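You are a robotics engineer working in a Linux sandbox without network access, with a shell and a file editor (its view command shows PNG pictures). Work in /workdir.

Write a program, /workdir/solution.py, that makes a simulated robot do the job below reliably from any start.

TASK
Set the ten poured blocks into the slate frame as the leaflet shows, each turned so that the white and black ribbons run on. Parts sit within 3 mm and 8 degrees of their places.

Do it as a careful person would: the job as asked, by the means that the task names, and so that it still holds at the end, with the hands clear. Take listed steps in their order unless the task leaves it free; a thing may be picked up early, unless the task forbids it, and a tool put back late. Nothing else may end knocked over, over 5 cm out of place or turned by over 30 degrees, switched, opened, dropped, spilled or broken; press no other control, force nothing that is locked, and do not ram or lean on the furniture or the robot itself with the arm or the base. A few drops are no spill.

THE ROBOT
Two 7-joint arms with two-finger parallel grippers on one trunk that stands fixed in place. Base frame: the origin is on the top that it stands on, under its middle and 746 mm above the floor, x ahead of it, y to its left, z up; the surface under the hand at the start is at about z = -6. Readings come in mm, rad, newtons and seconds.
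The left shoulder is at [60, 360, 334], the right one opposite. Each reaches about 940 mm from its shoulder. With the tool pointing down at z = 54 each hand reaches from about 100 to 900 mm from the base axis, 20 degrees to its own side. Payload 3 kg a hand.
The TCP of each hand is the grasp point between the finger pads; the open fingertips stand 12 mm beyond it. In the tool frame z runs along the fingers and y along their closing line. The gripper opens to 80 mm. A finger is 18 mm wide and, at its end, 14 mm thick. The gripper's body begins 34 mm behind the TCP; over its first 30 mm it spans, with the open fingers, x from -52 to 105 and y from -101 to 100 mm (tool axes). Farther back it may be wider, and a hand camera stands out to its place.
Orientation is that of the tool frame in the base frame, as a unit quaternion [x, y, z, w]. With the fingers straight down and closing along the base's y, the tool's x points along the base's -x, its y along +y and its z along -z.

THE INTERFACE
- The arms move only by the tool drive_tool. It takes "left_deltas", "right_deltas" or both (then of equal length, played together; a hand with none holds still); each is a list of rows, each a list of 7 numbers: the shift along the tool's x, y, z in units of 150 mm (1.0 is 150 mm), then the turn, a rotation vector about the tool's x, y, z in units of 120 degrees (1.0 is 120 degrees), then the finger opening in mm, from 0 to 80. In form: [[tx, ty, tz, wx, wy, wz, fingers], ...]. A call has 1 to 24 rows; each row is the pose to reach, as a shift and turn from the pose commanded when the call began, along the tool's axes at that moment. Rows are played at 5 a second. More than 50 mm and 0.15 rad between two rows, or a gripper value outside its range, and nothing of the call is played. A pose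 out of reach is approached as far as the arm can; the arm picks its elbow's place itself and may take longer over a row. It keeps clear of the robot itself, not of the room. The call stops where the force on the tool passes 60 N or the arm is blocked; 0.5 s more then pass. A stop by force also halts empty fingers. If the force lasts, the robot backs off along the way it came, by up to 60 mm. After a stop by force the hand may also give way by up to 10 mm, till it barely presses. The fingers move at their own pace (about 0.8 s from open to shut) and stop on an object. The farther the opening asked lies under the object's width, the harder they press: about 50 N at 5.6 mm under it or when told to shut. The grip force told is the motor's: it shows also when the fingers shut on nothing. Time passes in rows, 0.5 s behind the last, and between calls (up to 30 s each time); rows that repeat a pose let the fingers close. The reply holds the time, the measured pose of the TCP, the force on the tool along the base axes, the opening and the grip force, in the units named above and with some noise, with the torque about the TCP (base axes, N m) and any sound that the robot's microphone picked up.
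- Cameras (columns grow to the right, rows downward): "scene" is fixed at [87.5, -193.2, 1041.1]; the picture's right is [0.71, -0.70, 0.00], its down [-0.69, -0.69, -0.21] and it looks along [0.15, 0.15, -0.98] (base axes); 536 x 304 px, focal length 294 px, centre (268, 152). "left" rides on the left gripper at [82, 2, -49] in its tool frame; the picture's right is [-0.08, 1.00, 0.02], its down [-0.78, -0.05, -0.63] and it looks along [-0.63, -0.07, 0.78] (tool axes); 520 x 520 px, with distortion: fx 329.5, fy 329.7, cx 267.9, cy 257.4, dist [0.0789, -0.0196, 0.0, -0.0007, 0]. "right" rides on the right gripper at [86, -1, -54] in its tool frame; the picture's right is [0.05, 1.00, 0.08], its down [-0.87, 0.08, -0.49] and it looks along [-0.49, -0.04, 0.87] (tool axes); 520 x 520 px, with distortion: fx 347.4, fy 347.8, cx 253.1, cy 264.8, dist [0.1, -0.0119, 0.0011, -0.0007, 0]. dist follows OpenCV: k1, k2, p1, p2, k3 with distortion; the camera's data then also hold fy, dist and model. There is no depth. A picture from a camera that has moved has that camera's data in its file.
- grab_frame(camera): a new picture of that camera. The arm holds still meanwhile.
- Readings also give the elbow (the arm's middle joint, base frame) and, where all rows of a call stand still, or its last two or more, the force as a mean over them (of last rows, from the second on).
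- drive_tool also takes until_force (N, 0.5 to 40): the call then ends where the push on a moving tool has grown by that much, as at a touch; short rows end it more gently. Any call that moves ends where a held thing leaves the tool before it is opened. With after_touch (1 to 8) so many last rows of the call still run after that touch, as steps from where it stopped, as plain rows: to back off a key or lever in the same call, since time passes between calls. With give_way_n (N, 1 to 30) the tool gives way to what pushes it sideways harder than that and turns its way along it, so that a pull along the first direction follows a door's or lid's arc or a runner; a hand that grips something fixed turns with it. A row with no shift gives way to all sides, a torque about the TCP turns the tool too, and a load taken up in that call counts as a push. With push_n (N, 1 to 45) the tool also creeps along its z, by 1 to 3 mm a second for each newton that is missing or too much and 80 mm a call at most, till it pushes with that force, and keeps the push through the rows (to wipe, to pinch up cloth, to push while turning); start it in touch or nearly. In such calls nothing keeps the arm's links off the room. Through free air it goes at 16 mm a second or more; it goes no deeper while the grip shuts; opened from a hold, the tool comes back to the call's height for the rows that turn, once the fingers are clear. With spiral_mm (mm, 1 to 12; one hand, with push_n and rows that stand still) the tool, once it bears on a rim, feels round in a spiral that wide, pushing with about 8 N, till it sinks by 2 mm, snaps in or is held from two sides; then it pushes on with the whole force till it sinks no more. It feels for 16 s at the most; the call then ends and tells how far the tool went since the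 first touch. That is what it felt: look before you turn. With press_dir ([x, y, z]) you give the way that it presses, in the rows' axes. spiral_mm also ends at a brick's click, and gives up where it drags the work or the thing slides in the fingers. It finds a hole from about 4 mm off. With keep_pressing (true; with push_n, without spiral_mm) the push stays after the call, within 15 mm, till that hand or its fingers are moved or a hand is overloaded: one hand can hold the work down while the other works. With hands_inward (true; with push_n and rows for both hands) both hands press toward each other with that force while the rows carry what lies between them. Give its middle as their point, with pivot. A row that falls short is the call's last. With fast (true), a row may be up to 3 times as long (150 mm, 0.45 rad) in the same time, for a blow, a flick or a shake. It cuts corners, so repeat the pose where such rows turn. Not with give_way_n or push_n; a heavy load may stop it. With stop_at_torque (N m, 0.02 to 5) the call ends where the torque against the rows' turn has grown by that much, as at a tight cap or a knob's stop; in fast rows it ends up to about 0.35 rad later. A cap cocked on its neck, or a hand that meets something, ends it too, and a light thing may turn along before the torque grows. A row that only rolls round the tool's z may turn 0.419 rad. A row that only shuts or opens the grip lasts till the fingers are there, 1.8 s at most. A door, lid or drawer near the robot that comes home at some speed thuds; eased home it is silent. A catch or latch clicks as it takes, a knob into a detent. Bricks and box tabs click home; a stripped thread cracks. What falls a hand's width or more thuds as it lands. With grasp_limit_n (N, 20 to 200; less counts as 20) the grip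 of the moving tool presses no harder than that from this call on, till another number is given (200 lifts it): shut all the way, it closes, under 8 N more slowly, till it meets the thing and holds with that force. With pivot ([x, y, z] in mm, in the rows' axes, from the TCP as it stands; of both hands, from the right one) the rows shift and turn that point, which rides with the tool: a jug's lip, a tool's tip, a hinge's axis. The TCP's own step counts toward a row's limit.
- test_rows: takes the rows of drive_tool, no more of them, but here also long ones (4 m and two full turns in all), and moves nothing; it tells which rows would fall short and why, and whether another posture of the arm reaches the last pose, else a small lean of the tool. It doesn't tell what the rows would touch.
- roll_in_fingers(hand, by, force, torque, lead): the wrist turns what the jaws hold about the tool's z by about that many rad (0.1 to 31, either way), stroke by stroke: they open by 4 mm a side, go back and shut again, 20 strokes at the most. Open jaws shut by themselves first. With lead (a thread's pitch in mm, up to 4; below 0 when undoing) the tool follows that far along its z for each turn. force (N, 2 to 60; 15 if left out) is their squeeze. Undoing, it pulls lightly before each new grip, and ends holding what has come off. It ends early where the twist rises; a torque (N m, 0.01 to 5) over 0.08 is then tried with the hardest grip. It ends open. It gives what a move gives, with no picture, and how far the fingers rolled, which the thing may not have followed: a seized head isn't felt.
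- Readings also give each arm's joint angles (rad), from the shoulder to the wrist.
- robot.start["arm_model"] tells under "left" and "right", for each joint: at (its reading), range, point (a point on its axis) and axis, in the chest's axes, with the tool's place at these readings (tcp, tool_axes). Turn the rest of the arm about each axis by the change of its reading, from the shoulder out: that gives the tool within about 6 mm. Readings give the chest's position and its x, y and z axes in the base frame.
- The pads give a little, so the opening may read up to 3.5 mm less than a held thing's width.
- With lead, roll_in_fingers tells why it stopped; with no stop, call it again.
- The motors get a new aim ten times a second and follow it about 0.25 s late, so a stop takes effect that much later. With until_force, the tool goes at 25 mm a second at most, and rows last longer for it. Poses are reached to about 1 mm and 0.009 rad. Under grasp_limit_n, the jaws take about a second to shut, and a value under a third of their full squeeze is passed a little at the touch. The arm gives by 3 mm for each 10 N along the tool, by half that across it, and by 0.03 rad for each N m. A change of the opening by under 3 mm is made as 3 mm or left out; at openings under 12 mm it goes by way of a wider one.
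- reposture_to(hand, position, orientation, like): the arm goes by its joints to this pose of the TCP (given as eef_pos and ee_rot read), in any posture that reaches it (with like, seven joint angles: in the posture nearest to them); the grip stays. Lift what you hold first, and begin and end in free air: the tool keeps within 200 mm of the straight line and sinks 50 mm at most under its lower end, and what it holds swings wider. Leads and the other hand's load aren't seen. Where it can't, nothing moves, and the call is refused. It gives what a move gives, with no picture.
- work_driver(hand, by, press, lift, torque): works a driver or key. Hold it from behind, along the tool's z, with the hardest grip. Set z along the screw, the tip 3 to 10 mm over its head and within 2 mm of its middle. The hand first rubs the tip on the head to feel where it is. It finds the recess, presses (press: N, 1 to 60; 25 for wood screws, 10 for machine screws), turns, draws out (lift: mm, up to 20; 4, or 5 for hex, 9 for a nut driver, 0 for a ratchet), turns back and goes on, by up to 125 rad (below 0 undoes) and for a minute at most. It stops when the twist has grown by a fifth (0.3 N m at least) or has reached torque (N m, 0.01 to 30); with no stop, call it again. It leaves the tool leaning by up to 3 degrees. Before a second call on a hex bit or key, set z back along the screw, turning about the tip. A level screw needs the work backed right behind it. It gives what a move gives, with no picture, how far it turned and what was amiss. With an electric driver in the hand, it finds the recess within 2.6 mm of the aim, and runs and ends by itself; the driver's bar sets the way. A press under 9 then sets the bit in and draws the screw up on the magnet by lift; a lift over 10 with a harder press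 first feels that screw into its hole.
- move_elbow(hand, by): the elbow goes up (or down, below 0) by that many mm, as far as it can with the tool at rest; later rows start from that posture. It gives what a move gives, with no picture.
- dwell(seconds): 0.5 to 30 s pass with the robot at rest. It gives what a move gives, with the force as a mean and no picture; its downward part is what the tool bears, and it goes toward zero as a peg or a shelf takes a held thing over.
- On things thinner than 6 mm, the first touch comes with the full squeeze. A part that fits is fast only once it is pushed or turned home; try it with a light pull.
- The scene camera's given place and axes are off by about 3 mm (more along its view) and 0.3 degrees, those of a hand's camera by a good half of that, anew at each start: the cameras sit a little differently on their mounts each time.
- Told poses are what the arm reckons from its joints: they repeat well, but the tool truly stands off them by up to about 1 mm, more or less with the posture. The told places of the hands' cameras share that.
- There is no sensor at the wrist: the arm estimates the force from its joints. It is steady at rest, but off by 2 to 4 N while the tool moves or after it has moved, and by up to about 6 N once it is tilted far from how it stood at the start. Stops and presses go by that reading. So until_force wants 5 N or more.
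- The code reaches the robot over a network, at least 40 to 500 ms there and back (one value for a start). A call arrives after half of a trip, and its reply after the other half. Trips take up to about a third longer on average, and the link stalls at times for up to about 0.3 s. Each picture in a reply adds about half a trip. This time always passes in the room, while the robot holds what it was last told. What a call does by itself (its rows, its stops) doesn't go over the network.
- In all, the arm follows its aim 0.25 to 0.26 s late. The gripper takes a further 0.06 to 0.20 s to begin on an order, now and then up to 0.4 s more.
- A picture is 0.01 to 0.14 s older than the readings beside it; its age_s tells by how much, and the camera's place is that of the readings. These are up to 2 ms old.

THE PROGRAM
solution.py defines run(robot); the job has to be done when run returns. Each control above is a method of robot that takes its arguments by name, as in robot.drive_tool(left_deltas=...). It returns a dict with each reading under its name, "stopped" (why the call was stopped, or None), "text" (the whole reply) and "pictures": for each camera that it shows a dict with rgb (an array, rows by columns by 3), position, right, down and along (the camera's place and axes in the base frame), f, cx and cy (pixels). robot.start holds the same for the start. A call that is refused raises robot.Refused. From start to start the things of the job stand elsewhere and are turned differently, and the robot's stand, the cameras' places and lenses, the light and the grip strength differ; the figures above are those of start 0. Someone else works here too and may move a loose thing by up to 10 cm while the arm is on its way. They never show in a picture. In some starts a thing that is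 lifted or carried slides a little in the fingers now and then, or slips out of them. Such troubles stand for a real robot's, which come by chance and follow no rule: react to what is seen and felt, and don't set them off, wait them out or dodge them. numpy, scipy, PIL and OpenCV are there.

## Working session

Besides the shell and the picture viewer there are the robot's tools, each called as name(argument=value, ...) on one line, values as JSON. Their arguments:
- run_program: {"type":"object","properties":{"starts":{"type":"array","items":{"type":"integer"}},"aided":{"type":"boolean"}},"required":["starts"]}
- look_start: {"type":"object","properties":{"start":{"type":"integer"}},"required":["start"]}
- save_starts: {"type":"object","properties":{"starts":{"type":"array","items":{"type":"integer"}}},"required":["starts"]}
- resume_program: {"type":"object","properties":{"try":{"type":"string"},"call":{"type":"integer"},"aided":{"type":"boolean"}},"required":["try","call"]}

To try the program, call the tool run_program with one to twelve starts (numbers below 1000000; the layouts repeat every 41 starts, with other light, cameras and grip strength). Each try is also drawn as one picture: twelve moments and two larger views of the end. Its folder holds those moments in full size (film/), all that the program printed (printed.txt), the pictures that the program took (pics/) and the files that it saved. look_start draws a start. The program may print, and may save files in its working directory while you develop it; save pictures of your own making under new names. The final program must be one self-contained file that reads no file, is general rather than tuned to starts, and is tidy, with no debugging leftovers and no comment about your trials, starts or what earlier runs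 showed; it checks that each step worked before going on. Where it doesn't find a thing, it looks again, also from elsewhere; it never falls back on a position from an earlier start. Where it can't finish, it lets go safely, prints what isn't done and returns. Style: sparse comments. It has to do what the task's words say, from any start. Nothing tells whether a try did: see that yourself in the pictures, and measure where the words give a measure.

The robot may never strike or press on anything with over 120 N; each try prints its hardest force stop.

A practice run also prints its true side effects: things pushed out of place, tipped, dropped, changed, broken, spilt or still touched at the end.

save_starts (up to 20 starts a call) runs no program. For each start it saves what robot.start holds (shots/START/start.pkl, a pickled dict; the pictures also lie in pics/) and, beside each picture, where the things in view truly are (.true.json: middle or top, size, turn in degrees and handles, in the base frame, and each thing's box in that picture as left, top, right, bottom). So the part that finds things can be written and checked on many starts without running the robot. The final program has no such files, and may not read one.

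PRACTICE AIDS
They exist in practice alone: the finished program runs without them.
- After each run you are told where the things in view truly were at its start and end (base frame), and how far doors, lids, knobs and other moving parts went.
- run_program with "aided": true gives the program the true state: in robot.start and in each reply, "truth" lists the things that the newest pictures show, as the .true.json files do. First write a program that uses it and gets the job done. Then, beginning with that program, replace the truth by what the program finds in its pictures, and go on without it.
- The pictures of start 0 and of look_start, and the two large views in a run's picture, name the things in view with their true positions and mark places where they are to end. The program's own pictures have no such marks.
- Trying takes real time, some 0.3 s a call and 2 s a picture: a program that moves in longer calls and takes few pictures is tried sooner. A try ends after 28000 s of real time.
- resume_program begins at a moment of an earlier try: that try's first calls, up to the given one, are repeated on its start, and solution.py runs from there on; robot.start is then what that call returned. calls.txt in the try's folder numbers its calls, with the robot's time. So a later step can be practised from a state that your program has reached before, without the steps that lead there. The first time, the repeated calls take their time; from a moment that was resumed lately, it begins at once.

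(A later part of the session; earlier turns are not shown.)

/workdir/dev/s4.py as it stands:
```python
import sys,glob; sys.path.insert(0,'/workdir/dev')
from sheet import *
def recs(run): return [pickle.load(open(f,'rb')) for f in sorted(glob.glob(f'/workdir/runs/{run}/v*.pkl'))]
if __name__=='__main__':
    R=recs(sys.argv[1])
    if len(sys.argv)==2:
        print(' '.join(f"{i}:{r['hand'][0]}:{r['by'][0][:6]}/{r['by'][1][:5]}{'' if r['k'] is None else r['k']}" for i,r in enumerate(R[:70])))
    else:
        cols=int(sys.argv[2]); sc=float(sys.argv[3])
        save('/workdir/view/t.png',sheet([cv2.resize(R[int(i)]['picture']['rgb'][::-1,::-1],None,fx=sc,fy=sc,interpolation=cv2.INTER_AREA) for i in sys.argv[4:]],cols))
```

```bash
cd /workdir; sed -n 330,610p src/c2_eyes.py
```

```text
            values = guess + change * spread
            mounts = dict(zip(HANDS, values[5:17].reshape(2, 6)))
            errors = [view.project(self.lay(points, values), mounts[view.hand] + slack) - pixels
                      for (view, points, pixels), slack in zip(sights, values[17:].reshape(-1, 6))]
            return np.append(change, np.vstack(errors) / 0.15)

        values = guess + least_squares(misses, np.zeros(len(guess)), loss="soft_l1", f_scale=2).x * spread
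        self.adopt_frame(values[:5])
        for mount, value in zip(self.mounts.values(), values[5:17].reshape(2, 6)):
            mount[:] = value
        return True

    # ---- the blocks

    def sightings(self, view, ks, region, level):
        """(likeness, number, place) wherever the faces of these blocks may show in a region; best first."""
        scene, found = self.scene, []
        step, underside = scene.unit / FACE_STEPS, scene.table + level * scene.unit
        columns, rows = np.int32((region[1] - region[0]) / step)
        offsets = np.int32(np.round(DISC * FACE_STEPS))
        disc = np.zeros((FACE_STEPS, FACE_STEPS), np.uint8)
        disc[tuple((offsets + FACE_STEPS // 2).T)] = 1
        for height in {HEIGHTS[k] for k in ks}:
            origin = np.append(region[0], underside + height * scene.unit)
            image, valid = view.flatten(origin, np.array([step, 0, 0]), np.array([0, step, 0]), columns, rows)
            detail = cv2.blur(np.abs(image - cv2.blur(image, (7, 7))).mean(-1), (9, 9))
            detail /= cv2.blur(image.mean(-1) + 10, (9, 9))
            y, x = np.nonzero(cv2.erode(np.uint8(valid), disc, borderValue=0) & (detail > 0.03))
            spots = origin + np.column_stack([x, y, 0 * x]) * step
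            usable = (view.steepness(spots) > 0.35) & ~self.behind_leaflet(view, spots)
            x, y, spots = x[usable], y[usable], spots[usable]
            if not len(x):
                continue
            patterns, tints = describe(image[y[:, None] + offsets[:, 1], x[:, None] + offsets[:, 0]])
            for k in (k for k in ks if HEIGHTS[k] == height):
                likeness, tint = patterns @ self.patterns[k].T, self.tints[k, 0]
                best = likeness.max(1) * np.clip(0.7 + tints @ tint / (tint @ tint), 0, 1)
                yaws = FACE_YAWS[likeness.argmax(1)]
                for _ in range(2):
                    i = best.argmax()
                    found.append((best[i], k, np.r_[spots[i, :2], underside, yaws[i], 0, 0]))
                    best[np.linalg.norm(spots - spots[i], axis=1) < scene.unit] = -1
        return sorted((sighting for sighting in found if sighting[0] > POSSIBLE), key=lambda sighting: -sighting[0])

    def shown_edges(self, view, k, centre, axes, without):
        """The visible pieces of a block's edges, in its own axes."""
        slab, slab_half, slab_yaw = self.scene.frame_box()
        edges = block_edges(HEIGHTS[k], (view.eye - centre) @ axes / self.scene.unit) * self.scene.unit
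        laid = edges @ axes.T + centre
        covered = self.hidden(view, laid, [k, *without])
        covered |= behind_box(laid, view.eye, slab, slab_half + [0, 0, 0.5], turn(slab_yaw))
        return edges[~covered.any(1)]

    def fit_block(self, views, k, centre, axes, ways, spread, tries, reach, without=()):
        """Fits block k, shifting it along and turning it about the ways. Returns its middle, axes and support."""
        for tries, reach in ((tries, reach), (0, 4)):
            shown = [self.shown_edges(view, k, centre, axes, without) for view in views]
            if sum(map(len, shown)) < 10:
                return centre, axes, 0.0

            def moved(change):
                return centre + ways @ change[:3], Rotation.from_rotvec(ways @ change[3:]).as_matrix() @ axes

            def outline(change):
                middle, turned = moved(change)
                return [view.project(edges @ turned.T + middle) for view, edges in zip(views, shown)]

            change, support = fit_edges(views, outline, np.zeros(6), np.array(spread), tries, reach)
            centre, axes = moved(change)
        return centre, axes, support

    def settle(self, view, k, place):
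        """A resting block's place by its edges, and their support."""
        scene = self.scene
        centre = scene.block_box(k, place)[0]
        rivals = [j for j, held in scene.blocks.items() if is_near(place, held, 0.8 * scene.unit)]
        reach = int(np.clip(2200 / np.linalg.norm(view.eye - centre), 5, 18))
        centre, axes, support = self.fit_block([view], k, centre, block_axes(place), np.eye(3),
                                               (2, 2, 0.8, 0.003, 0.003, 0.07), 1500, reach, rivals)
        return scene.place_of(k, centre, axes), support

    def all_sightings(self, views, ks, levels):
        round_frame = self.scene.frame[:2] + np.array([[-4.2], [4.2]]) * self.scene.unit
        sightings = [(*sighting, view) for view, level in product(views, levels)
                     for sighting in self.sightings(view, ks, round_frame if level else TABLE_CORNERS, level)]
        return sorted(sightings, key=lambda sighting: -sighting[0])

    def can_rest(self, place):
        centre, half, yaw = self.scene.frame_box()
        off_frame = box_distance(np.append(place[:2], centre[2]), centre, half + [0, 0, 1e3], yaw) / self.scene.unit
        return off_frame < 0.45 if place[2] > self.scene.table else off_frame > 0.3

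    def best_level(self, view, k, alike, expected):
        """The best place, and its support, among the (likeness, place) that one face gave at different levels."""
        fits = [(0, None, 0.0)]
        for likeness, spot in alike:
            if self.can_rest(spot):
                place, support = self.settle(view, k, spot)
                fits.append((support + 2 * likeness + 0.1 * (abs(place[2] - expected) < 3), place, support))
        return max(fits, key=lambda fit: fit[0])[1:]

    def find_blocks(self, views, on_frame_too=False):
        """Notes where loose blocks lie. Returns the places of all that show, and where missing ones may be."""
        scene, sightings = self.scene, self.all_sightings(views, range(10), (0, *LEVELS) if on_frame_too else (0,))
        seen, doubtful, close = {}, [], 0.8 * scene.unit
        fallen = {k for k, place in scene.blocks.items() if not (scene.lies_plainly(k) or scene.is_in_seat(k, place))}
        claimed = []
        for likeness, k, place, view in sightings:
            if k in seen or k in fallen or any(is_near(place, taken, close) for taken in claimed):
                continue
            holders = [j for j, held in scene.blocks.items() if is_near(place, held, close)]
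            expected = k in holders and is_near(place, scene.blocks[k], close, 0.3)
            to_beat = max([LIKELY] + [self.certainty[j] for j in [k, *holders] if j in scene.blocks])
            if expected or likeness > min(SURE, to_beat) and k not in scene.lost:
                alike = [(rating, spot) for rating, j, spot, source in sightings if j == k and source is view
                         and rating > likeness - 0.1 and is_near(place, spot, 1.2 * scene.unit, 0.3)]
                fitted, support = self.best_level(view, k, alike, scene.blocks[k][2] if expected else np.inf)
                if support > 0.4:
                    seen[k] = fitted
                    self.certainty[k] = max(likeness, expected * self.certainty[k])
                    claimed += [spot for _, spot in alike]
                    continue
            if k not in scene.blocks and likeness > (SURE if holders else DOUBTFUL):
                doubtful.append(place)
        for j in scene.blocks.keys() - seen.keys() - scene.seated:
            if scene.lies_plainly(j) and any(is_near(place, scene.blocks[j], close) for place in seen.values()):
                scene.forget(j)
        scene.blocks.update({k: seen[k] for k in seen.keys() - scene.seated})
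        return seen, [place for place in doubtful if not any(is_near(place, taken, close) for taken in claimed)]

    def locate_block(self, view, k):
        """Measures a block from close by, by its edges alone where its face is turned away or under a glare."""
        scene = self.scene
        in_seat = scene.is_in_seat(k, scene.blocks[k])
        if in_seat or scene.lies_plainly(k):
            seen, _ = self.find_blocks([view], in_seat)
            if k in seen or k not in scene.blocks:
                return k in seen
        place, support = self.settle(view, k, scene.blocks[k])
        if support > 0.45:
            scene.blocks[k] = place
        return support > 0.45

    def locate_load(self, view, load):
        """Measures how the block sits in the fingers, where it may have slid."""
        guess = [view.unmasked()], load.k, view.tcp + view.tool @ load.centre, view.tool @ load.axes, view.tool
        best = self.fit_block(*guess, (0.8, 0.8, 0.8, 0.008, 0.012, 0.01), 1500, 10)
        slid = self.fit_block(*guess, (3.5, 0.8, 3.5, 0.008, 0.09, 0.01), 12000, 40)
        centre, axes, support = slid if slid[2] > best[2] + 0.08 else best
        if support > 0.38:
            load.centre, load.axes = (centre - view.tcp) @ view.tool, view.tool.T @ axes
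            self.scene.blocks[load.k] = self.scene.place_of(load.k, centre, axes)
            view.mask(centre + (CUBE * (self.scene.half_size(load.k) + 1)) @ axes.T)
        return support > 0.38

    # ---- blocks that have fallen

    def face_match(self, views, k, centres, axes):
        """How much the views speak for block k's face on blocks with these middles and axes, at each quarter turn."""
        disc = np.column_stack([DISC, np.full(len(DISC), HEIGHTS[k] / 2)]) * self.scene.unit
        points = centres[:, None] + disc @ np.swapaxes(axes, 1, 2)
        total, weights = 0, 0
        for view in views:
            pixels = view.project(points)
            weight = np.clip(4 * facing(view, centres, axes)[:, :1] - 0.6, 0, 1) * view.shows(pixels).all(1)[:, None]
            likeness = describe(remap(view.soft, pixels))[0] @ self.patterns[k, ::len(FACE_YAWS) // 4].T
            total, weights = total + weight * (likeness - 0.4), weights + weight
        return total / np.maximum(weights, 1) ** 0.5

    def colour_cues(self, view):
        """How much each pixel speaks for bare wood, and for a face's colours, beyond what is known to be there."""
        scene = self.scene
        red, green, blue = cv2.split(np.log(view.soft + 4))
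        chroma = np.dstack([red - blue, green - (red + blue) / 2])
        slab, slab_half, slab_yaw = scene.frame_box()
        ground = TABLE_GRID + [0, 0, scene.table]
        ground = ground[~self.hidden(view, ground) & ~behind_box(ground, view.eye, slab, slab_half + 2, turn(slab_yaw))]
        chroma -= np.median(remap(chroma, view.project(ground)) if len(ground) > 9 else chroma.reshape(-1, 2), 0)
        plain = np.float32((np.abs(chroma) < [0.13, 0.06]).all(-1))[..., None]
        chroma -= cv2.blur(chroma * plain, (121, 121)) / (cv2.blur(plain, (121, 121))[..., None] + 0.05)
        warmth, hue = chroma[..., 0], chroma[..., 1] - 0.12 * chroma[..., 0]
        vivid = (np.abs(hue) > 0.16) | (np.abs(warmth - 0.2) > 0.72)
        wood = np.where(vivid, -0.5, np.clip((warmth - 0.12) / 0.07, -0.5, 1))
        colours = np.clip(3 * cv2.blur(np.float32(vivid), (7, 7)) - 0.5, -0.5, 1)
        known = np.zeros_like(view.free)
        solids = [(self.lay(ring(BRASS_AT, BRASS + 0.05, RIM)[:, 0], self.known_frame()), 1)]
        for k in sorted(scene.blocks, key=lambda k: -np.linalg.norm(scene.block_box(k)[0] - view.eye)):
            centre, half, yaw = scene.block_box(k)
            solids.append((centre + (CUBE * (half + 2)) @ turn(yaw).T, 1))
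            if self.face_match([view], k, centre[None], turn(yaw)[None]).max() < 0.3:  # something may lie on it
                solids.append((centre + (CUBE[1::2] * half) @ turn(yaw).T, 2))
        for points, kind in solids:
            cv2.fillConvexPoly(known, cv2.convexHull(np.int32(view.project(points))), kind)
        return np.float32(wood * (known != 1) * view.free), np.float32(colours * (known == 0) * view.free)

    def faces_on_frame(self, views):
        """Places on the frame or on its blocks where the faces of missing blocks may show."""
        sightings = self.all_sightings(views, self.scene.missing(), LEVELS)
        return [place for likeness, _, place, _ in sightings if likeness > DOUBTFUL and self.can_rest(place)][:3]

    def lumps(self, views):
        """Spots where as much wood shows as a block has and none is known, nearest to the frame first."""
        step, low = 4.0, np.append(TABLE_CORNERS[0], self.scene.table + 25)
        columns, rows = np.int32((TABLE_CORNERS[1] - TABLE_CORNERS[0]) / step)
        spots = low + np.dstack([*np.meshgrid(np.arange(columns), np.arange(rows)), np.zeros((rows, columns))]) * step
        total, count = np.zeros((2, rows, columns), np.float32)
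        for view in views:
            pixels = view.project(spots)
            usable = view.shows(pixels) & (view.steepness(spots) > 0.45) & ~self.behind_leaflet(view, spots)
            total += usable * np.maximum(remap(self.colour_cues(view)[0], pixels), 0)
            count += usable
        wood = total / np.maximum(count, 1)
        rating, found = cv2.blur(wood, (9, 9)) - 2 * cv2.blur(wood, (41, 41)), []
        rating[self.scene.leaflet_distance(spots) < 0] = 0
        while rating.max() > 0.2 and len(found) < 3:
            found.append(spots.reshape(-1, 3)[rating.argmax()])
            rating[np.linalg.norm(spots - found[-1], axis=-1) < 60] = 0
        return sorted(found, key=lambda spot: apart(spot, self.scene.frame))

    def cover(self, views, cues, k, centres, axes):
        """How well blocks at these middles and with these axes account for the cues, as a share of a face."""
        half, total = self.scene.half_size(k), 0
        points = centres[:, None, None] + (SKIN * half) @ np.swapaxes(axes, 1, 2)[:, None]
        for view, (wood, colours) in zip(views, cues):
            pixels = view.project(points)
            shown = np.column_stack([remap(colours, pixels[:, 0]).mean(-1), remap(wood, pixels[:, 1:]).mean(-1)])
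            total += (facing(view, centres, axes) * shown) @ (half[2] / (np.abs(SIDES) @ half))
        return total / len(views)

    def guesses_by_face(self, views, k, spot, random):
        """Middles, axes and free ways of block k where its face shows near a spot: at each level, and aslant."""
        scene, region, guesses = self.scene, spot[:2] + [[-90], [90]], []
        for level in (0, *LEVELS):
            found = [sighting for view in views for sighting in self.sightings(view, [k], region, level)]
            if found:
                place = max(found, key=lambda sighting: sighting[0])[2]
                guesses.append((scene.block_box(k, place)[0], block_axes(place), ON_A_LEVEL))
        if guesses:
            centres, axes, _ = map(np.array, zip(*guesses))
            turns = Rotation.from_matrix(axes)
            aslant = evolve(lambda *poses: self.face_match(views, k, *poses)[:, 0], centres, turns, ANY_WAY, random)
            guesses.append((*aslant, ANY_WAY))
        return guesses

    def guesses_by_wood(self, views, cues, k, spot, random):
        """Middles, axes and free ways of block k that suit the wood near a spot: on a side, face down and aslant."""
        scene, count = self.scene, 3000
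        for roll in (np.pi / 2, np.pi, None, None, None):
            if roll:
                turns = Rotation.from_euler("yz", [(roll, yaw) for yaw in random.uniform(0, 2 * np.pi, count)])
                heights, free = np.full(count, scene.block_box(k, np.append(np.zeros(5), roll))[1][2]), ON_A_LEVEL
            else:
                turns = Rotation.from_quat(random.normal(size=(count, 4)))
                heights, free = random.uniform(15, 70, count), ANY_WAY
            centres = np.column_stack([spot[:2] + random.normal(0, 18, (count, 2)), scene.table + heights])
            yield *evolve(partial(self.cover, views, cues, k), centres, turns, free, random), free

    def find_stray(self, views, spot):
        """Looks for a missing block near a spot, lying any way up, and notes it if it is found."""
        scene, random, fits = self.scene, np.random.default_rng(0), []
        cues = [self.colour_cues(view) for view in views]
        for k in scene.missing():
            face = block_axes(scene.lost.get(k, np.zeros(6)))[:, 2]
            by_face = self.guesses_by_face(views, k, spot, random)
            for *guess, free in chain(by_face, self.guesses_by_wood(views, cues, k, spot, random)):
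                spread = np.repeat([2, 0.07], 3) * np.maximum(free, 0.1)
                centre, axes, support = self.fit_block(views, k, *guess, np.eye(3), spread, 5000, 12)
                for way_up in (axes, axes * [1, -1, -1]):
                    cover = self.cover(views, cues, k, centre[None], way_up[None])[0]
                    match = self.face_match(views, k, centre[None], way_up[None])[0]
                    place = scene.place_of(k, centre, way_up @ turn(match.argmax() * np.pi / 2))
                    if support > 0.42 and cover + match.max() > 0.15 and place[2] > scene.table - 5:
                        plausible = (free is ON_A_LEVEL) + face @ way_up[:, 2]
                        fits.append((support + 0.5 * (cover + match.max()) + 0.04 * plausible, k, place))
        if fits:
            _, k, scene.blocks[k] = max(fits, key=lambda fit: fit[0])
            scene.lost.pop(k, None)
            self.certainty[k] = 0
        return bool(fits)
```

```bash
cd /workdir; cat src/a_head.py; cat src/c1_core.py
```

```text
"""Sets the ten poured blocks into the slate frame as the leaflet shows.

Lengths are in mm and angles in rad, in the base frame. A tool pose is [x, y, z, yaw, lean];
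a positive lean raises the camera's side of the hand. A block's place is
[x, y, z, yaw, cant, roll], with z at its lowest point; cant and roll are 0 when it lies face up.
"""
from collections import Counter
from contextlib import suppress
from copy import copy
from functools import partial
from itertools import chain, islice, product

import cv2
import numpy as np
from scipy.optimize import least_squares
from scipy.spatial.transform import Rotation

HANDS = ("left", "right")

# Proportions of the set, in block widths. The frame's x runs along it, its y away from the brass plate.
LOW, TALL = 0.391, 0.719
RIM, FLOOR = 0.406, 0.234
SLAB = np.array([3.109, 1.5])
POCKET, PITCH = 0.523, 1.172
POCKETS = np.array([[PITCH * (column - 2), y] for column in range(5) for y in (0.734, -0.438)])
BRASS, BRASS_AT, BRASS_TOP = np.array([0.76, 0.129]), np.array([0, -1.241]), 0.431

# A block has the number of its pocket. The leaflet's steps: the low blocks chequerwise, then the tall ones.
STEPS = ((8, 7, 4, 3, 0), (9, 6, 5, 2, 1))
HEIGHTS = np.array([LOW if k in STEPS[0] else TALL for k in range(10)])
COLOURS = ("purple", "blue", "green", "yellow", "red")
NAMES = [f"{'low' if k in STEPS[0] else 'tall'} {COLOURS[k // 2]} block" for k in range(10)]

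# Proportions of the leaflet, in its widths.
LEAFLET_DEPTH, LEAFLET_SLOPE, LEAFLET_HEIGHT = 0.468, np.pi / 3, 0.632
PANEL_AT, PANEL_UNIT = np.array([0.24, 0.1675]), 0.0706  # its view from above, and a block's width there

TIP = 12.0  # from the TCP to the fingertips


def other(hand):
    return HANDS[hand == "left"]


def wrap(angle):
    return (angle + np.pi) % (2 * np.pi) - np.pi


def turn(yaw):
    c, s = np.cos(yaw), np.sin(yaw)
    return np.array([[c, -s, 0], [s, c, 0], [0, 0, 1]])


def tool_axes(pose):
    """The tool's axes as columns, for one pose or an array of them."""
    cy, sy, cl, sl = np.cos(pose[..., 3]), np.sin(pose[..., 3]), np.cos(pose[..., 4]), np.sin(pose[..., 4])
    entries = [-cy * cl, -sy, -cy * sl, -sy * cl, cy, -sy * sl, sl, 0 * sl, -cl]
    return np.stack(entries, -1).reshape(*pose.shape[:-1], 3, 3)


def pose_of(position, axes):
    return np.r_[position, np.arctan2(-axes[0, 1], axes[1, 1]), np.arctan2(axes[2, 0], -axes[2, 2])]


def block_axes(place):
    return Rotation.from_euler("ZXY", place[3:]).as_matrix() if is_tumbled(place) else turn(place[3])


def is_tumbled(place):
    return bool(place[4] or place[5])


def readings(axes):
    """The yaws, cants and rolls that describe a tumbled block as rolled about a fairly level side; most level first."""
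    found = []
    for quarters in range(4):
        x, y, z = (axes @ turn(quarters * np.pi / 2)).T
        roll = wrap(np.arctan2(-x[2], z[2]) - np.pi / 2) + np.pi / 2
        if -0.12 < roll < np.pi + 0.12:
            found.append([np.arctan2(-y[0], y[1]), np.arcsin(np.clip(y[2], -1, 1)), roll])
    found.sort(key=lambda angles: abs(angles[1]))
    return found[:1] + [angles for angles in found[1:] if abs(angles[1]) < 0.4]


def apart(place, other_place):
    return np.linalg.norm(place[:2] - other_place[:2])


def is_near(place, other_place, distance, angle=None):
    return apart(place, other_place) < distance and (angle is None or abs(wrap(place[3] - other_place[3])) < angle)


def raised(pose, by):
    return np.r_[pose[:2], pose[2] + by, pose[3:]]


def outside(excess):
    """Signed distance to a solid, from how far a point lies beyond each of its bounds."""
    return np.linalg.norm(np.maximum(excess, 0), axis=-1) + np.minimum(excess.max(-1), 0)


def box_distance(points, centre, half, yaw=0.0):
    return outside(np.abs((points - centre) @ turn(yaw)) - half)


class Scene:
    """What is known of the things on the table."""

    def __init__(self):
        self.table = -5.0     # the table's height, a guess until the frame is measured
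        self.unit = 46.0      # a block's width, likewise
        self.frame = None     # x, y, yaw
        self.leaflet = None   # x, y of the middle of its front foot, yaw, width
        self.blocks = {}      # number: place
        self.lost = {}        # number: last known place
        self.seated = set()

    def move_frame(self, frame):
        self.frame = frame
        self.blocks.update({k: self.seat(k) for k in self.seated})

    def seat(self, k):
        x, y, yaw = self.frame
        offset = turn(yaw) @ [*POCKETS[k], FLOOR] * self.unit
        return np.r_[offset + [x, y, self.table], yaw, 0, 0]

    def is_in_seat(self, k, place):
        seat = self.seat(k)
        return is_near(place, seat, 3, 0.1) and abs(place[2] - seat[2]) < 3 and not is_tumbled(place)

    def missing(self):
        return [k for k in range(10) if k not in self.blocks]

    def forget(self, k):
        self.seated.discard(k)
        if k in self.blocks:
            self.lost[k] = self.blocks.pop(k)

    def half_size(self, k):
        return np.array([1, 1, HEIGHTS[k]]) * self.unit / 2

    def block_box(self, k, place=None):
        place, half = self.blocks[k] if place is None else place, self.half_size(k)
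        if is_tumbled(place):
            half = np.abs(turn(-place[3]) @ block_axes(place)) @ half
        return place[:3] + [0, 0, half[2]], half, place[3]

    def place_of(self, k, centre, axes):
        angles = [np.arctan2(-axes[0, 1], axes[1, 1]), 0, 0]
        if axes[2, 2] < np.cos(0.12):
            angles = min(readings(axes), key=lambda reading: abs(wrap(reading[0] - angles[0])))
        place = np.r_[centre, angles]
        return raised(place, -self.block_box(k, place)[1][2])

    def lies_plainly(self, k):
        return self.blocks[k][2] < self.table + 5 and not is_tumbled(self.blocks[k])

    def frame_box(self):
        half = np.append(SLAB, RIM / 2) * self.unit
        return np.append(self.frame[:2], self.table + half[2]), half, self.frame[2]

    def boxes(self, without=None):
        boxes = [self.block_box(k) for k in self.blocks if k != without]
        return boxes + ([self.frame_box()] if self.frame is not None else [])

    def leaflet_distance(self, points):
        """Distance to the leaflet and to the wall, which may stand right behind it."""
        x, y, yaw, width = self.leaflet
        side, back, up = np.moveaxis((points - [x, y, self.table]) @ turn(yaw), -1, 0)
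        face = np.maximum(up * np.cos(LEAFLET_SLOPE) - back * np.sin(LEAFLET_SLOPE), up - LEAFLET_HEIGHT * width)
        wedge = outside(np.stack([np.abs(side) - width / 2, np.maximum(face, -back)], -1))
        return np.minimum(wedge, LEAFLET_DEPTH * width - back)


# ---------------------------------------------------------------- pictures and edges

# A finger as a chain of convex parts in the tool's axes, with y counted outward from its pad.
FINGER_LEVELS = [list(product((-wide, wide), (inner, outer), [z])) for z, wide, inner, outer
                 in ((13, 11, -2, 16), (-11, 12, -2, 22), (-26, 14, 10, 36), (-40, 16, 10, 44))]
FINGER_PARTS = np.array([lower + upper for lower, upper in zip(FINGER_LEVELS, FINGER_LEVELS[1:])], float)


def corners(half):
    return np.array([[-1, -1], [1, -1], [1, 1], [-1, 1]]) * half


def ring(centre, half, z):
    """The four sides of a level rectangle."""
    points = np.column_stack([centre + corners(half), np.full(4, z)])
    return np.stack([points, np.roll(points, -1, 0)], 1)


def pieces(edges, length):
    """Cuts edges into pieces of about that length, leaving out their very ends."""
    cut = []
    for start, end in edges:
        size = np.linalg.norm(end - start)
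        marks = np.linspace(0.03, size - 0.03, max(1, round(size / length)) + 1)
        points = start + marks[:, None] * (end - start) / size
        cut.extend(zip(points[:-1], points[1:]))
    return np.array(cut)


def halves(edges):
    middles = edges.mean(1)
    return np.concatenate([np.stack([edges[:, 0], middles], 1), np.stack([middles, edges[:, 1]], 1)])


def behind_box(points, eye, centre, half, axes):
    """Which points a box hides from the eye."""
    start = (eye - centre) @ axes
    bounds = (np.stack([-half, half]) - start) / ((points - eye) @ axes + 1e-9)[..., None, :]
    enter, leave = bounds.min(-2).max(-1), bounds.max(-2).min(-1)
    return (enter < leave) & (enter < 1) & (leave > 0)


def remap(image, pixels, border=cv2.BORDER_REPLICATE):
    count = pixels.size // 2
    table = np.resize(pixels.astype(np.float32), (count // 500 + 1, 500, 2))
    values = cv2.remap(image, table, None, cv2.INTER_LINEAR, borderMode=border)
    return values.reshape(-1, *image.shape[2:])[:count].reshape(pixels.shape[:-1] + image.shape[2:])


class View:
    """A picture of a hand's camera. Its mount holds the shift and turn that correct the camera's told place."""

    def __init__(self, picture, hand, state, mount):
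        self.hand, self.mount = hand, mount
        self.rgb = picture["rgb"].astype(np.float32)
        self.soft = cv2.GaussianBlur(self.rgb, None, 1.3)
        self.log = cv2.GaussianBlur(np.log(self.rgb + 15), None, 0.7)
        self.eye = np.array(picture["position"], float)
        self.axes = np.array([picture[name] for name in ("right", "down", "along")], float)
        self.focal = np.array([picture["f"], picture.get("fy", picture["f"])])
        self.middle = np.array([picture["cx"], picture["cy"]])
        self.distortion = picture.get("dist", np.zeros(5))
        self.tcp = np.array(state[hand + "_eef_pos"])
        self.tool = Rotation.from_quat(state[hand + "_ee_rot"]).as_matrix()
        self.free = np.ones(self.rgb.shape[:2], np.uint8)
        for side, part in product((-1, 1), FINGER_PARTS):
            outline = (part + [0, state[hand + "_opening"] / 2, 0]) * [1, side, 1]
            self.mask(outline @ self.tool.T + self.tcp)

    def mask(self, solid):
        cv2.fillConvexPoly(self.free, cv2.convexHull(np.int32(self.project(solid))), 0)

    def unmasked(self):
        view = copy(self)
        view.free = np.ones_like(self.free)
        return view

    def project(self, points, mount=None):
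        mount = self.mount if mount is None else mount
        local = (points - self.eye) @ self.axes.T
        local = local + np.cross(mount[3:], local) + mount[:3]
        x, y = np.moveaxis(np.clip(local[..., :2] / np.maximum(local[..., 2:], 1e-3), -1.6, 1.6), -1, 0)
        k1, k2, p1, p2, k3 = self.distortion
        square = np.minimum(x * x + y * y, 2)
        radial = 1 + square * (k1 + square * (k2 + square * k3))
        bent = [x * radial + 2 * p1 * x * y + p2 * (square + 2 * x * x),
                y * radial + 2 * p2 * x * y + p1 * (square + 2 * y * y)]
        return np.stack(bent, -1) * self.focal + self.middle

    def shows(self, pixels):
        return remap(self.free, pixels, cv2.BORDER_CONSTANT) > 0

    def steepness(self, points):
        sight = self.eye - points
        return sight[..., 2] / np.linalg.norm(sight, axis=-1)

    def flatten(self, origin, across, down, columns, rows):
        """The picture on a grid in a plane, and where it is valid."""
        grid = origin + np.arange(columns)[:, None] * across + np.arange(rows)[:, None, None] * down
        pixels = self.project(grid)
        valid = self.shows(pixels)
        steps = np.linalg.norm(np.diff(pixels, axis=1), axis=-1)[valid[:, 1:]]
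        blur = 0.4 * np.median(steps) if steps.size else 0
        return remap(cv2.GaussianBlur(self.rgb, None, blur) if blur > 0.5 else self.rgb, pixels), valid

    def edge_peaks(self, ends, reach):
        """Offsets and weights of the straight colour steps that run alongside each piece."""
        along = ends[:, 1] - ends[:, 0]
        normals = along[:, ::-1] * [1, -1] / np.linalg.norm(along, axis=1)[:, None]
        offsets = np.arange(-reach - 2, reach + 3)
        points = ends[:, :1] + np.linspace(0, 1, 9)[:, None] * along[:, None]
        pixels = points[:, :, None] + offsets[:, None] * normals[:, None, None]
        colours = remap(self.log, pixels)
        slopes = (colours[:, :, 2:] - colours[:, :, :-2]) / 2
        strength = np.linalg.norm(slopes.mean(1), axis=-1)
        scatter = np.linalg.norm(slopes.std(1), axis=-1)
        before, here, after = strength[:, :-2], strength[:, 1:-1], strength[:, 2:]
        peak = (here > before) & (here >= after) & self.shows(pixels).all(1)[:, 2:-2]
        shift = np.clip((after - before) / (2 * (2 * here - before - after) + 1e-9), -0.5, 0.5)
        weights = peak * here ** 2 / (here ** 2 + 2 * scatter[:, 1:-1] ** 2 + 0.015 ** 2)
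        return normals, offsets[2:-2] + shift, weights


def fit_edges(views, outline, guess, spread, tries=0, reach=5):
    """Fits a model to the edges in the views.

    outline(parameters) gives the ends of the model's visible pieces in each view. With tries, so many
    parameter sets within the spread round the guess are rated first. Returns the parameters and the
    share of the pieces that lie on an edge.
    """
    best = np.zeros(len(guess))
    for reach, tries, widths in ((reach, tries, (2.5, 1.8, 1.2, 1.0)), (4, 0, (1.2, 1.0, 0.8, 0.8))):
        ends = outline(guess + best * spread)
        found = [view.edge_peaks(part, reach) for view, part in zip(views, ends) if len(part)]
        if not found:
            return guess, 0.0
        normals, offsets, weights = (np.concatenate(part) for part in zip(*found))
        strongest = np.argsort(-weights, 1)[:, :max(3, reach // 2)]
        offsets, weights = np.take_along_axis(offsets, strongest, 1), np.take_along_axis(weights, strongest, 1)
        middles = np.concatenate(ends).mean(1)
        moved = [np.concatenate(outline(guess + (best + step) * spread)).mean(1) for step in 0.01 * np.eye(len(guess))]
        slopes = ((np.array(moved) - middles) * normals).sum(-1) / 0.01
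        offsets = offsets + (best @ slopes)[:, None]

        def votes(trials, width):
            misses = offsets - (trials @ slopes)[..., None]
            return misses, weights * np.exp(-0.5 * (misses / width) ** 2)

        trials = best[None]
        if tries:
            trials = np.random.default_rng(0).normal(0, np.linspace(0, 1.2, tries)[:, None] ** 0.5, (tries, len(guess)))
            batches = np.array_split(trials, tries // 200 + 1)
            scores = np.concatenate([votes(batch, 2.5)[1].max(-1).sum(-1) for batch in batches])
            trials = trials[np.argsort(0.2 * (trials ** 2).sum(1) - scores)[:40]]
        for width in widths:
            misses, vote = votes(trials, width)
            chosen = vote.argmax(-1)[..., None]
            miss, vote = np.take_along_axis(misses, chosen, -1)[..., 0], np.take_along_axis(vote, chosen, -1)[..., 0]
            weighted = slopes * vote[:, None] / 0.7 ** 2
            pull = weighted @ miss[..., None] - trials[..., None]
            trials = trials + np.linalg.solve(weighted @ slopes.T + np.eye(len(guess)), pull)[..., 0]
        support = votes(trials, 1.0)[1].max(-1)
        winner = np.argmax(support.sum(1) - 0.2 * (trials ** 2).sum(1))
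        best = trials[winner]
    return guess + best * spread, support[winner].mean()
```

```bash
cd /workdir; cat dev/lg.sh; dev/lg.sh 032_start62 1000 1330 220 | head -80
```

```text
#!/bin/bash
# lg.sh RUN t0 t1 [width]
awk -v a=$2 -v b=$3 '$1+0>=a && $1+0<=b' /workdir/runs/$1/log.txt | sed -E 's/np.float64//g; s/\| t:.*//; s/([0-9]\.[0-9]{2})[0-9]+/\1/g; s/ +/ /g; s/\[[0-9. ]+\] missing/missing/' | grep -v "^ *[0-9.]* \(recover\|free_hands\|put_back\|miss\)" | cut -c1-${4:-200}
1003.3 LOST 2 [489.0, 213.0, 22.0] tilt 0
1003.3 track_frame [[v132 v133]] -> True S[0.71 0.71 0.47 0.28 0.57 0.32] [385.34 263.3 143.51 -8.87 47.86] err[-1.66 0.3 -0.5 ]
1003.3 find_blocks [[v132 v133] True] -> S[0.94 0.95 0.95 0.96 0.92 0.92 0.77 0.78] missing [2]
1008.2 track_frame [[v134]] -> True S[0.77 0.77 0.57 0.21 0.58 0.21] [386.5 264.04 143.38 -9.57 47.86] err[-0.5 1.04 -0.63]
1008.2 find_blocks [[v134] True] -> S[0.56 0.61 0.85 0.87 0.70 0.78 0.68 0.68] missing [2]
1011.5 inspect [[[v132 v133]]] -> None {0, 3, 4, 5, 6, 7, 8, 9}
1011.5 find_blocks [[v132 v133]] -> S[0.71 0.71] missing [2]
1011.5 lumps [[v132 v133]] -> [[852. 428. 15.43] [852. 588. 15.43]] S[] 
1015.0 find_blocks [[v135]] -> S[0.65 0.65] missing [2]
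1015.0 lumps [[v135]] -> [[368. 312. 15.43] [812. 436. 15.43]] S[] 
1017.6 find_blocks [[v135 v136]] -> S[0.65 0.65] missing [2]
1017.6 lumps [[v135 v136]] -> [[340. 284. 15.43] [812. 436. 15.43]] S[] 
1022.2 find_blocks [[v135 v136 v137]] -> S[0.72 0.72] missing [2]
1022.2 lumps [[v135 v136 v137]] -> [[324. 272. 15.43] [812. 436. 15.43]] S[] 
1022.2 find_stray [[v135 v136 v137] [493.46 216.81 -9.57 5.59 0. 0. ]] -> True S[0.62 0.62 0.50 0.49 0.56 0.58 0.52 0.51] 2:[487.84 213.61 5.64 -0.67 0. 0. ] err[-1.16 0.61 0.84 -1.28] tilt0
1022.2 search_at [[493.46 210.43 -9.57 5.59 0. 0. ]] -> [[493.46 216.81 -9.57 5.59 0. 0. ] [490.27 204.05 -9.57 5.59 0. 0. ] [490.27 213.62 -9.57 5.59 0. 0. ] [488.61 212.99 1.63 5.59 0. 0. ] [485.41 212.99 9.86 5.59 0. 
1022.2 find_blocks [[]] -> S[] missing []
1027.1 agreed -> T(39 right [2, 0, 0, False] 62 False) 
1031.0 locate_block [v138 2] -> True S[0.60 0.61] [489.48 212.73 4.2 -0.65 0. 0. ]err[ 0.48 -0.27 -0.59 0.01] tilt0
1037.6 pick [2 T(39 right [2, 0, 0, False] 62 False)] -> True 
1043.9 locate_load [v139 L(2 [-0.75 -0.28 18.41] [ 0.25 -0.2 0.04])] -> True S[0.63 0.64 0.63 0.64] err[ 0.32 -0.92 -1. -0.66] tilt1
1045.4 locate_load [v140 L(2 [-0.74 0.3 17.95] [ 0.08 -0.42 -0.12])] -> True S[0.61 0.59 0.61 0.59] err[ 0.44 0.19 -1.64 -0.35] tilt0
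1045.4 track_frame [[v139 v140]] -> True S[0.87 0.87 0.44 0.14 0.76 0.20] [386.48 263.31 143.44 -8.52 47.86] err[-0.52 0.31 0.43]
1051.9 press_home [right [409.94 201.81 37.84 -0.64 0.01]] -> 1.06 [ 0.16 0.39 1.06 -0. -0. ][2.4, 0.9, 3.1]
1054.8 find_blocks [[v141] True] -> S[0.62 0.62 0.46 0.48 0.58 0.56 0.67 0.69] missing []
1054.8 locate_block [v141 2] -> True S[0.62 0.62 0.46 0.48 0.58 0.56 0.67 0.69] [410.3 201.85 3.91 2.5 0. 0. ]err[ 0.3 -0.15 -0.88 -0.93] tilt0
1054.8 track_frame [[v141]] -> True S[0.92 0.92 0.40 0.17 0.48 0.20] [387.12 262.85 143.54 -8.65 47.86] err[ 0.12 -0.15 0.53]
1054.8 confirm [2 right] -> None 
1054.8 find_blocks [[]] -> S[] missing []
1061.0 agreed -> T(24 right [3, 0, 0, False] 62 False) 
1065.0 find_blocks [[v142] False] -> S[0.66 0.66] missing []
1065.0 locate_block [v142 1] -> True S[0.66 0.66] [496.9 93.09 -7.71 -2.44 0. 0. ]err[-0.1 0.09 -0.5 0.4 ] tilt0
1071.7 pick [1 T(24 right [3, 0, 0, False] 62 False)] -> True 
1076.2 DROP 1 pocket [491.19 210.26 92.53 2.51 0. ] [489.0, 206.0, 30.0] tilt 0
1076.2 !! work practice drop 1 
1083.3 LOST 1 [489.0, 206.0, 30.0] tilt 0
1083.3 track_frame [[v143 v144]] -> True S[0.82 0.82 0.54 0.31 0.53 0.32] [385.57 263.37 143.4 -9.43 47.86] err[-1.43 0.37 0.39]
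1083.3 find_blocks [[v143 v144] True] -> S[0.69 0.67 0.67 0.68 0.72 0.72 0.47 0.46] missing [1]
1088.0 track_frame [[v145]] -> True S[0.79 0.79 0.55 0.28 0.63 0.22] [386.34 263.74 143.41 -9.75 47.86] err[-0.66 0.74 0.4 ]
1088.0 find_blocks [[v145] True] -> S[0.43 0.44 0.86 0.87 0.70 0.79 0.70 0.68] missing [1]
1091.3 track_frame [[v146]] -> True S[0.80 0.80 0.59 0.26 0.50 0.19] [385.77 264.4 143.33 -9.65 47.86] err[-1.23 1.4 0.31]
1091.3 find_blocks [[v146] True] -> S[0.71 0.70 0.65 0.66 0.76 0.76 0.73 0.73] missing [1]
1096.1 track_frame [[v147]] -> True S[0.74 0.74 0.41 0.21 0.42 0.28] [385.61 262.67 143.38 -9.23 47.86] err[-1.39 -0.33 0.37]
1096.1 find_blocks [[v147] True] -> S[0.71 0.73 0.88 0.88 0.57 0.66 0.63 0.65] missing [1]
1099.5 inspect [[[v143 v144]]] -> None {2, 3, 4, 5, 6, 7, 8, 9}
1099.5 find_blocks [[v143 v144]] -> S[] missing [0, 1]
1099.5 lumps [[v143 v144]] -> [] S[] 
1103.1 find_blocks [[v148]] -> S[] missing [0, 1]
1103.1 lumps [[v148]] -> [[352. 296. 15.77]] S[] 
1105.7 find_blocks [[v148 v149]] -> S[] missing [0, 1]
1105.7 lumps [[v148 v149]] -> [[348. 296. 15.77] [476. 196. 15.77]] S[] 
1110.5 find_blocks [[v148 v149 v150]] -> S[] missing [0, 1]
1110.5 lumps [[v148 v149 v150]] -> [[312. 268. 15.77]] S[] 
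1110.5 find_stray [[v148 v149 v150] [455.18 159.38 -9.23 2.44 0. 0. ]] -> True S[0.40 0.39 0.39 0.39 0.41 0.40 0.37 0.38] 1:[487.39 206.12 13.07 -2.36 0. 0. ] err[-1.61 0.12 0.27 -1.1 ] tilt0
1110.5 search_at [[458.37 165.76 -9.23 2.44 0. 0. ]] -> [[455.18 159.38 -9.23 2.44 0. 0. ] [461.56 168.95 -9.23 2.44 0. 0. ] [458.37 165.76 -9.23 2.44 0. 0. ] [499.85 213.62 -9.23 3.84 0. 0. ] [499.85 210.43 -9.23 4.01 0
1116.3 find_blocks [[v151]] -> S[] missing [0]
1116.3 lumps [[v151]] -> [] S[] 
1120.1 find_blocks [[v151 v152]] -> S[] missing [0]
1120.1 lumps [[v151 v152]] -> [[368. 316. 15.77]] S[] 
1124.7 find_blocks [[v151 v152 v153]] -> S[] missing [0]
1124.7 lumps [[v151 v152 v153]] -> [[312. 268. 15.77]] S[] 
1124.7 find_stray [[v151 v152 v153] [455.18 159.38 -9.23 2.44 0. 0. ]] -> True S[0.54 0.49 0.45 0.48 0.62 0.60 0.44 0.51] 1:[487.39 206.12 13.07 -2.36 0. 0. ] err[-1.61 0.12 0.27 -1.1 ] tilt0 0:[453.93 167.92 5.61 2.5 0.
1124.7 search_at [[493.46 204.05 -9.23 4.01 0. 0. ]] -> [[455.18 159.38 -9.23 2.44 0. 0. ] [461.56 168.95 -9.23 2.44 0. 0. ] [455.18 159.38 -9.23 2.44 0. 0. ] [452.62 166.95 10.2 2.44 0. 0. ] [455.81 163.76 1.97 2.44 0. 
1124.7 find_blocks [[]] -> S[] missing []
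1129.5 agreed -> T(45 left [1, 0.25, -14, np.False_] 62 False) 
1143.0 locate_block [v154 1] -> True S[0.62 0.63] [488.46 205.51 11.55 -2.34 0. 0. ]err[-0.54 -0.49 -1.24 -0.27] tilt0
1149.4 pick [1 T(45 left [1, 0.25, -14, np.False_] 62 False)] -> True 
1151.6 locate_load [v155 L(1 [-17.44 0.52 15.33] [ 0.33 -0.21 0.21])] -> True S[0.74 0.73 0.73 0.73] err[ 0.97 -0.59 -1.86 -0.01] tilt0
1159.2 lower [[400. 60. -9.23 4.07 0. 0. ]] -> None 
1159.2 set_down [[400. 60. -9.23 4.07 0. 0. ]] -> None 
1159.2 find_blocks [[]] -> S[] missing []
1161.9 agreed -> T(15 right [2, 0, 0, False] 62 False) 
1166.0 locate_block [v156 0] -> True S[0.85 0.86] [455.5 167. 4.41 2.5 0. 0. ]err[ 0.5 0. -0.24 0.52] tilt0
1171.9 pick [0 T(15 right [2, 0, 0, False] 62 False)] -> True 
1173.3 locate_load [v157 L(0 [-0.32 0.05 13.58] [ 0.07 -0.08 0.54])] -> True S[0.66 0.66 0.66 0.66] err[ 0.58 -0.59 -1.38 -0.01] tilt0
1174.9 locate_load [v158 L(0 [-0.66 0.04 13.55] [-0.29 0.02 0.37])] -> True S[0.66 0.66 0.66 0.66] err[ 0.53 -0.62 -0.75 0.15] tilt0
1174.9 track_frame [[v157 v158]] -> True S[0.87 0.87 0.30 0.31 0.59 0.40] [386.38 263.06 143.31 -8.34 47.86] err[-0.62 0.06 0.3 ]
1181.4 press_home [right [454.78 168.21 25.77 -0.63 -0. ]] -> 0.83 [ 0.42 -0.21 0.83 0. 0. ][5.0, -0.9, 1.4]
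1184.0 find_blocks [[v159] True] -> S[0.84 0.86 0.76 0.79 0.56 0.58 0.52 0.52] missing []
1184.0 locate_block [v159 0] -> True S[0.84 0.86 0.76 0.79 0.56 0.58 0.52 0.52] [456.72 166.41 3.77 2.5 0. 0. ]err[ 1.72 -1.59 -0.87 0.17] tilt0
```

```bash
cd /workdir; cat dev/vt.py; cat dev/t23.py | head -40; cat dev/show.py; ls dev
```

```text
import sys,glob,time; sys.path.insert(0,'/workdir/dev')
from util import load, truth, sheet, save
from s4 import recs
import os
_src=''.join(open('/workdir/src/'+f).read() for f in ('a_head.py','b_motion.py','c1_core.py','c2_eyes.py') if os.path.exists('/workdir/src/'+f))
exec(compile(_src,'all','exec'))
open('/workdir/view/all.py','w').write(_src)
np.set_printoptions(suppress=True,precision=2,linewidth=170)
COL=['purple','blue','green','yellow','red']
def tname(k): return ('low ' if k in STEPS[0] else 'tall ')+COL[k//2]+' block'
def view_of(r,mounts=None): return View(r['picture'],r['hand'],r['state'],np.zeros(6) if mounts is None else mounts[r['hand']])
def draw(v,ends_list,z=1.5,g=1.2,mask=False,col=(0,255,0)):
    im=np.clip(v.rgb*g,0,255).astype(np.uint8)
    if mask: im[v.free==0]=im[v.free==0]//2+np.uint8([100,0,0])
    im=cv2.resize(im,None,fx=z,fy=z,interpolation=cv2.INTER_CUBIC)
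    for ends in ends_list:
        for a,b in ends:
            a,b=a+(b-a)*.2,b+(a-b)*.2
            cv2.line(im,tuple(np.int32(((a+.5)*z-.5)*16)),tuple(np.int32(((b+.5)*z-.5)*16)),col,1,cv2.LINE_AA,4)
    return im[::-1,::-1]
def restore(r):
    S=Scene(); vars(S).update({k:copy(x) for k,x in r['scene'].items()}); E=Eyes(None,S); E.mounts={h:m.copy() for h,m in r['mounts'].items()}; E.certainty=r['certainty'].copy()
    S.blocks={k:(p if len(p)==6 else np.r_[p[:4],0,np.r_[p,0][4]]) for k,p in S.blocks.items()}
    S.lost={k:np.r_[p,0][:6] for k,p in S.lost.items()}
    L=None
    if r['load']:
        L=Load.__new__(Load); vars(L).update(r['load']); L.grip=Grip(**r['load']['grip'])
    return S,E,view_of(r,E.mounts),L
def rec(run,i):
    import pickle; return pickle.load(open(f'/workdir/runs/{run}/v{i:03d}.pkl','rb'))
def box_edges(S,k,c,ax,shrink=0):
    half=np.array([.5,.5,HEIGHTS[k]/2])*S.unit-shrink; top,bot=ring(0,half[:2],half[2]),ring(0,half[:2],-half[2])
    return np.concatenate([top,bot,np.stack([bot[:,0],top[:,0]],1)])@ax.T+c
def zoom(v,edges_list,z=4,g=1.6,pad=25):
    P=v.project(np.concatenate(edges_list)).reshape(-1,2); lo=np.clip(P.min(0)-pad,0,520).astype(int); hi=np.clip(P.max(0)+pad,0,520).astype(int)
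    im=np.clip(v.rgb*g,0,255).astype(np.uint8)[lo[1]:hi[1],lo[0]:hi[0]]; im=cv2.resize(im,None,fx=z,fy=z,interpolation=cv2.INTER_CUBIC)
    for e,col in zip(edges_list,((0,255,0),(0,255,255),(255,0,255))):
        for a,b in e:
            for p in v.project(np.linspace(a,b,14)): cv2.circle(im,tuple(np.int32(((p-lo+.5)*z-.5)*16)),20,col,-1,cv2.LINE_AA,4)
    return im[::-1,::-1]
from vt import *
import pickle
def with_patterns(run,E):
    fs=sorted(glob.glob(f'/workdir/runs/{run}/v*.pkl'))
    for f in fs:
        r=pickle.load(open(f,'rb'))
        if r['by'][1]=='read_leaflet' or 'look_at' in r['by'] and r['scene']['frame'] is not None:
            S2,E2,v,_=restore(r)
            if r['scene']['leaflet'] is not None and np.any(r['mounts']['left']) and E2.read_leaflet(v):
                E.patterns,E.tints=E2.patterns,E2.tints; return
if __name__=='__main__':
    run='021_start38'
    r=rec(run,46); S,E,v,L=restore(r); with_patterns(run,E)
    E.track_frame([v])
    for l,k,p,_ in E.all_sightings([v],True):
        if k==8: print('%.2f'%l,p,E.settle(v,k,p),S.seat(8))
    seen,_=E.find_blocks([v],True)
    for k in sorted(seen): print(k,seen[k]-S.seat(k))
    save('/workdir/view/t.png',draw(v,[v.project(box_edges(S,8,S.block_box(8,seen[8])[0],block_axes(seen[8])))],z=1.6))
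from vt import *
run=sys.argv[1]; cols=int(sys.argv[2]); sc=float(sys.argv[3])
ims=[]
for i in sys.argv[4:]:
    rn,i=(i.split(':') if ':' in i else (run,i))
    im=rec(rn,int(i))['picture']['rgb'][::-1,::-1]; ims.append(cv2.resize(np.clip(im*1.2,0,255).astype(np.uint8),None,fx=sc,fy=sc,interpolation=cv2.INTER_AREA))
save('/workdir/view/t.png',sheet(ims,cols))
aided_eyes.py
bak
base.py
build.sh
call.py
hard.py
keep.py
kin.py
lg.sh
lint.py
p1.py
p2.py
p3.py
plan2.py
plan_test.py
probe.py
probe1.py
radii.py
rep.py
rep2.py
s2.py
s3.py
s4.py
s5.py
s6.py
s7.py
s8.py
sab.py
sab2.py
sheet.py
show.py
spy.py
stats.py
stops.py
sub.py
t1.py
t10.py
t11.py
t12.py
t13.py
t14.py
t2.py
t20.py
t21.py
t22.py
t23.py
t24.py
t25.py
t26.py
t27.py
t3.py
t4.py
t5.py
t6.py
t7.py
t8.py
t9.py
util.py
vt.py
```

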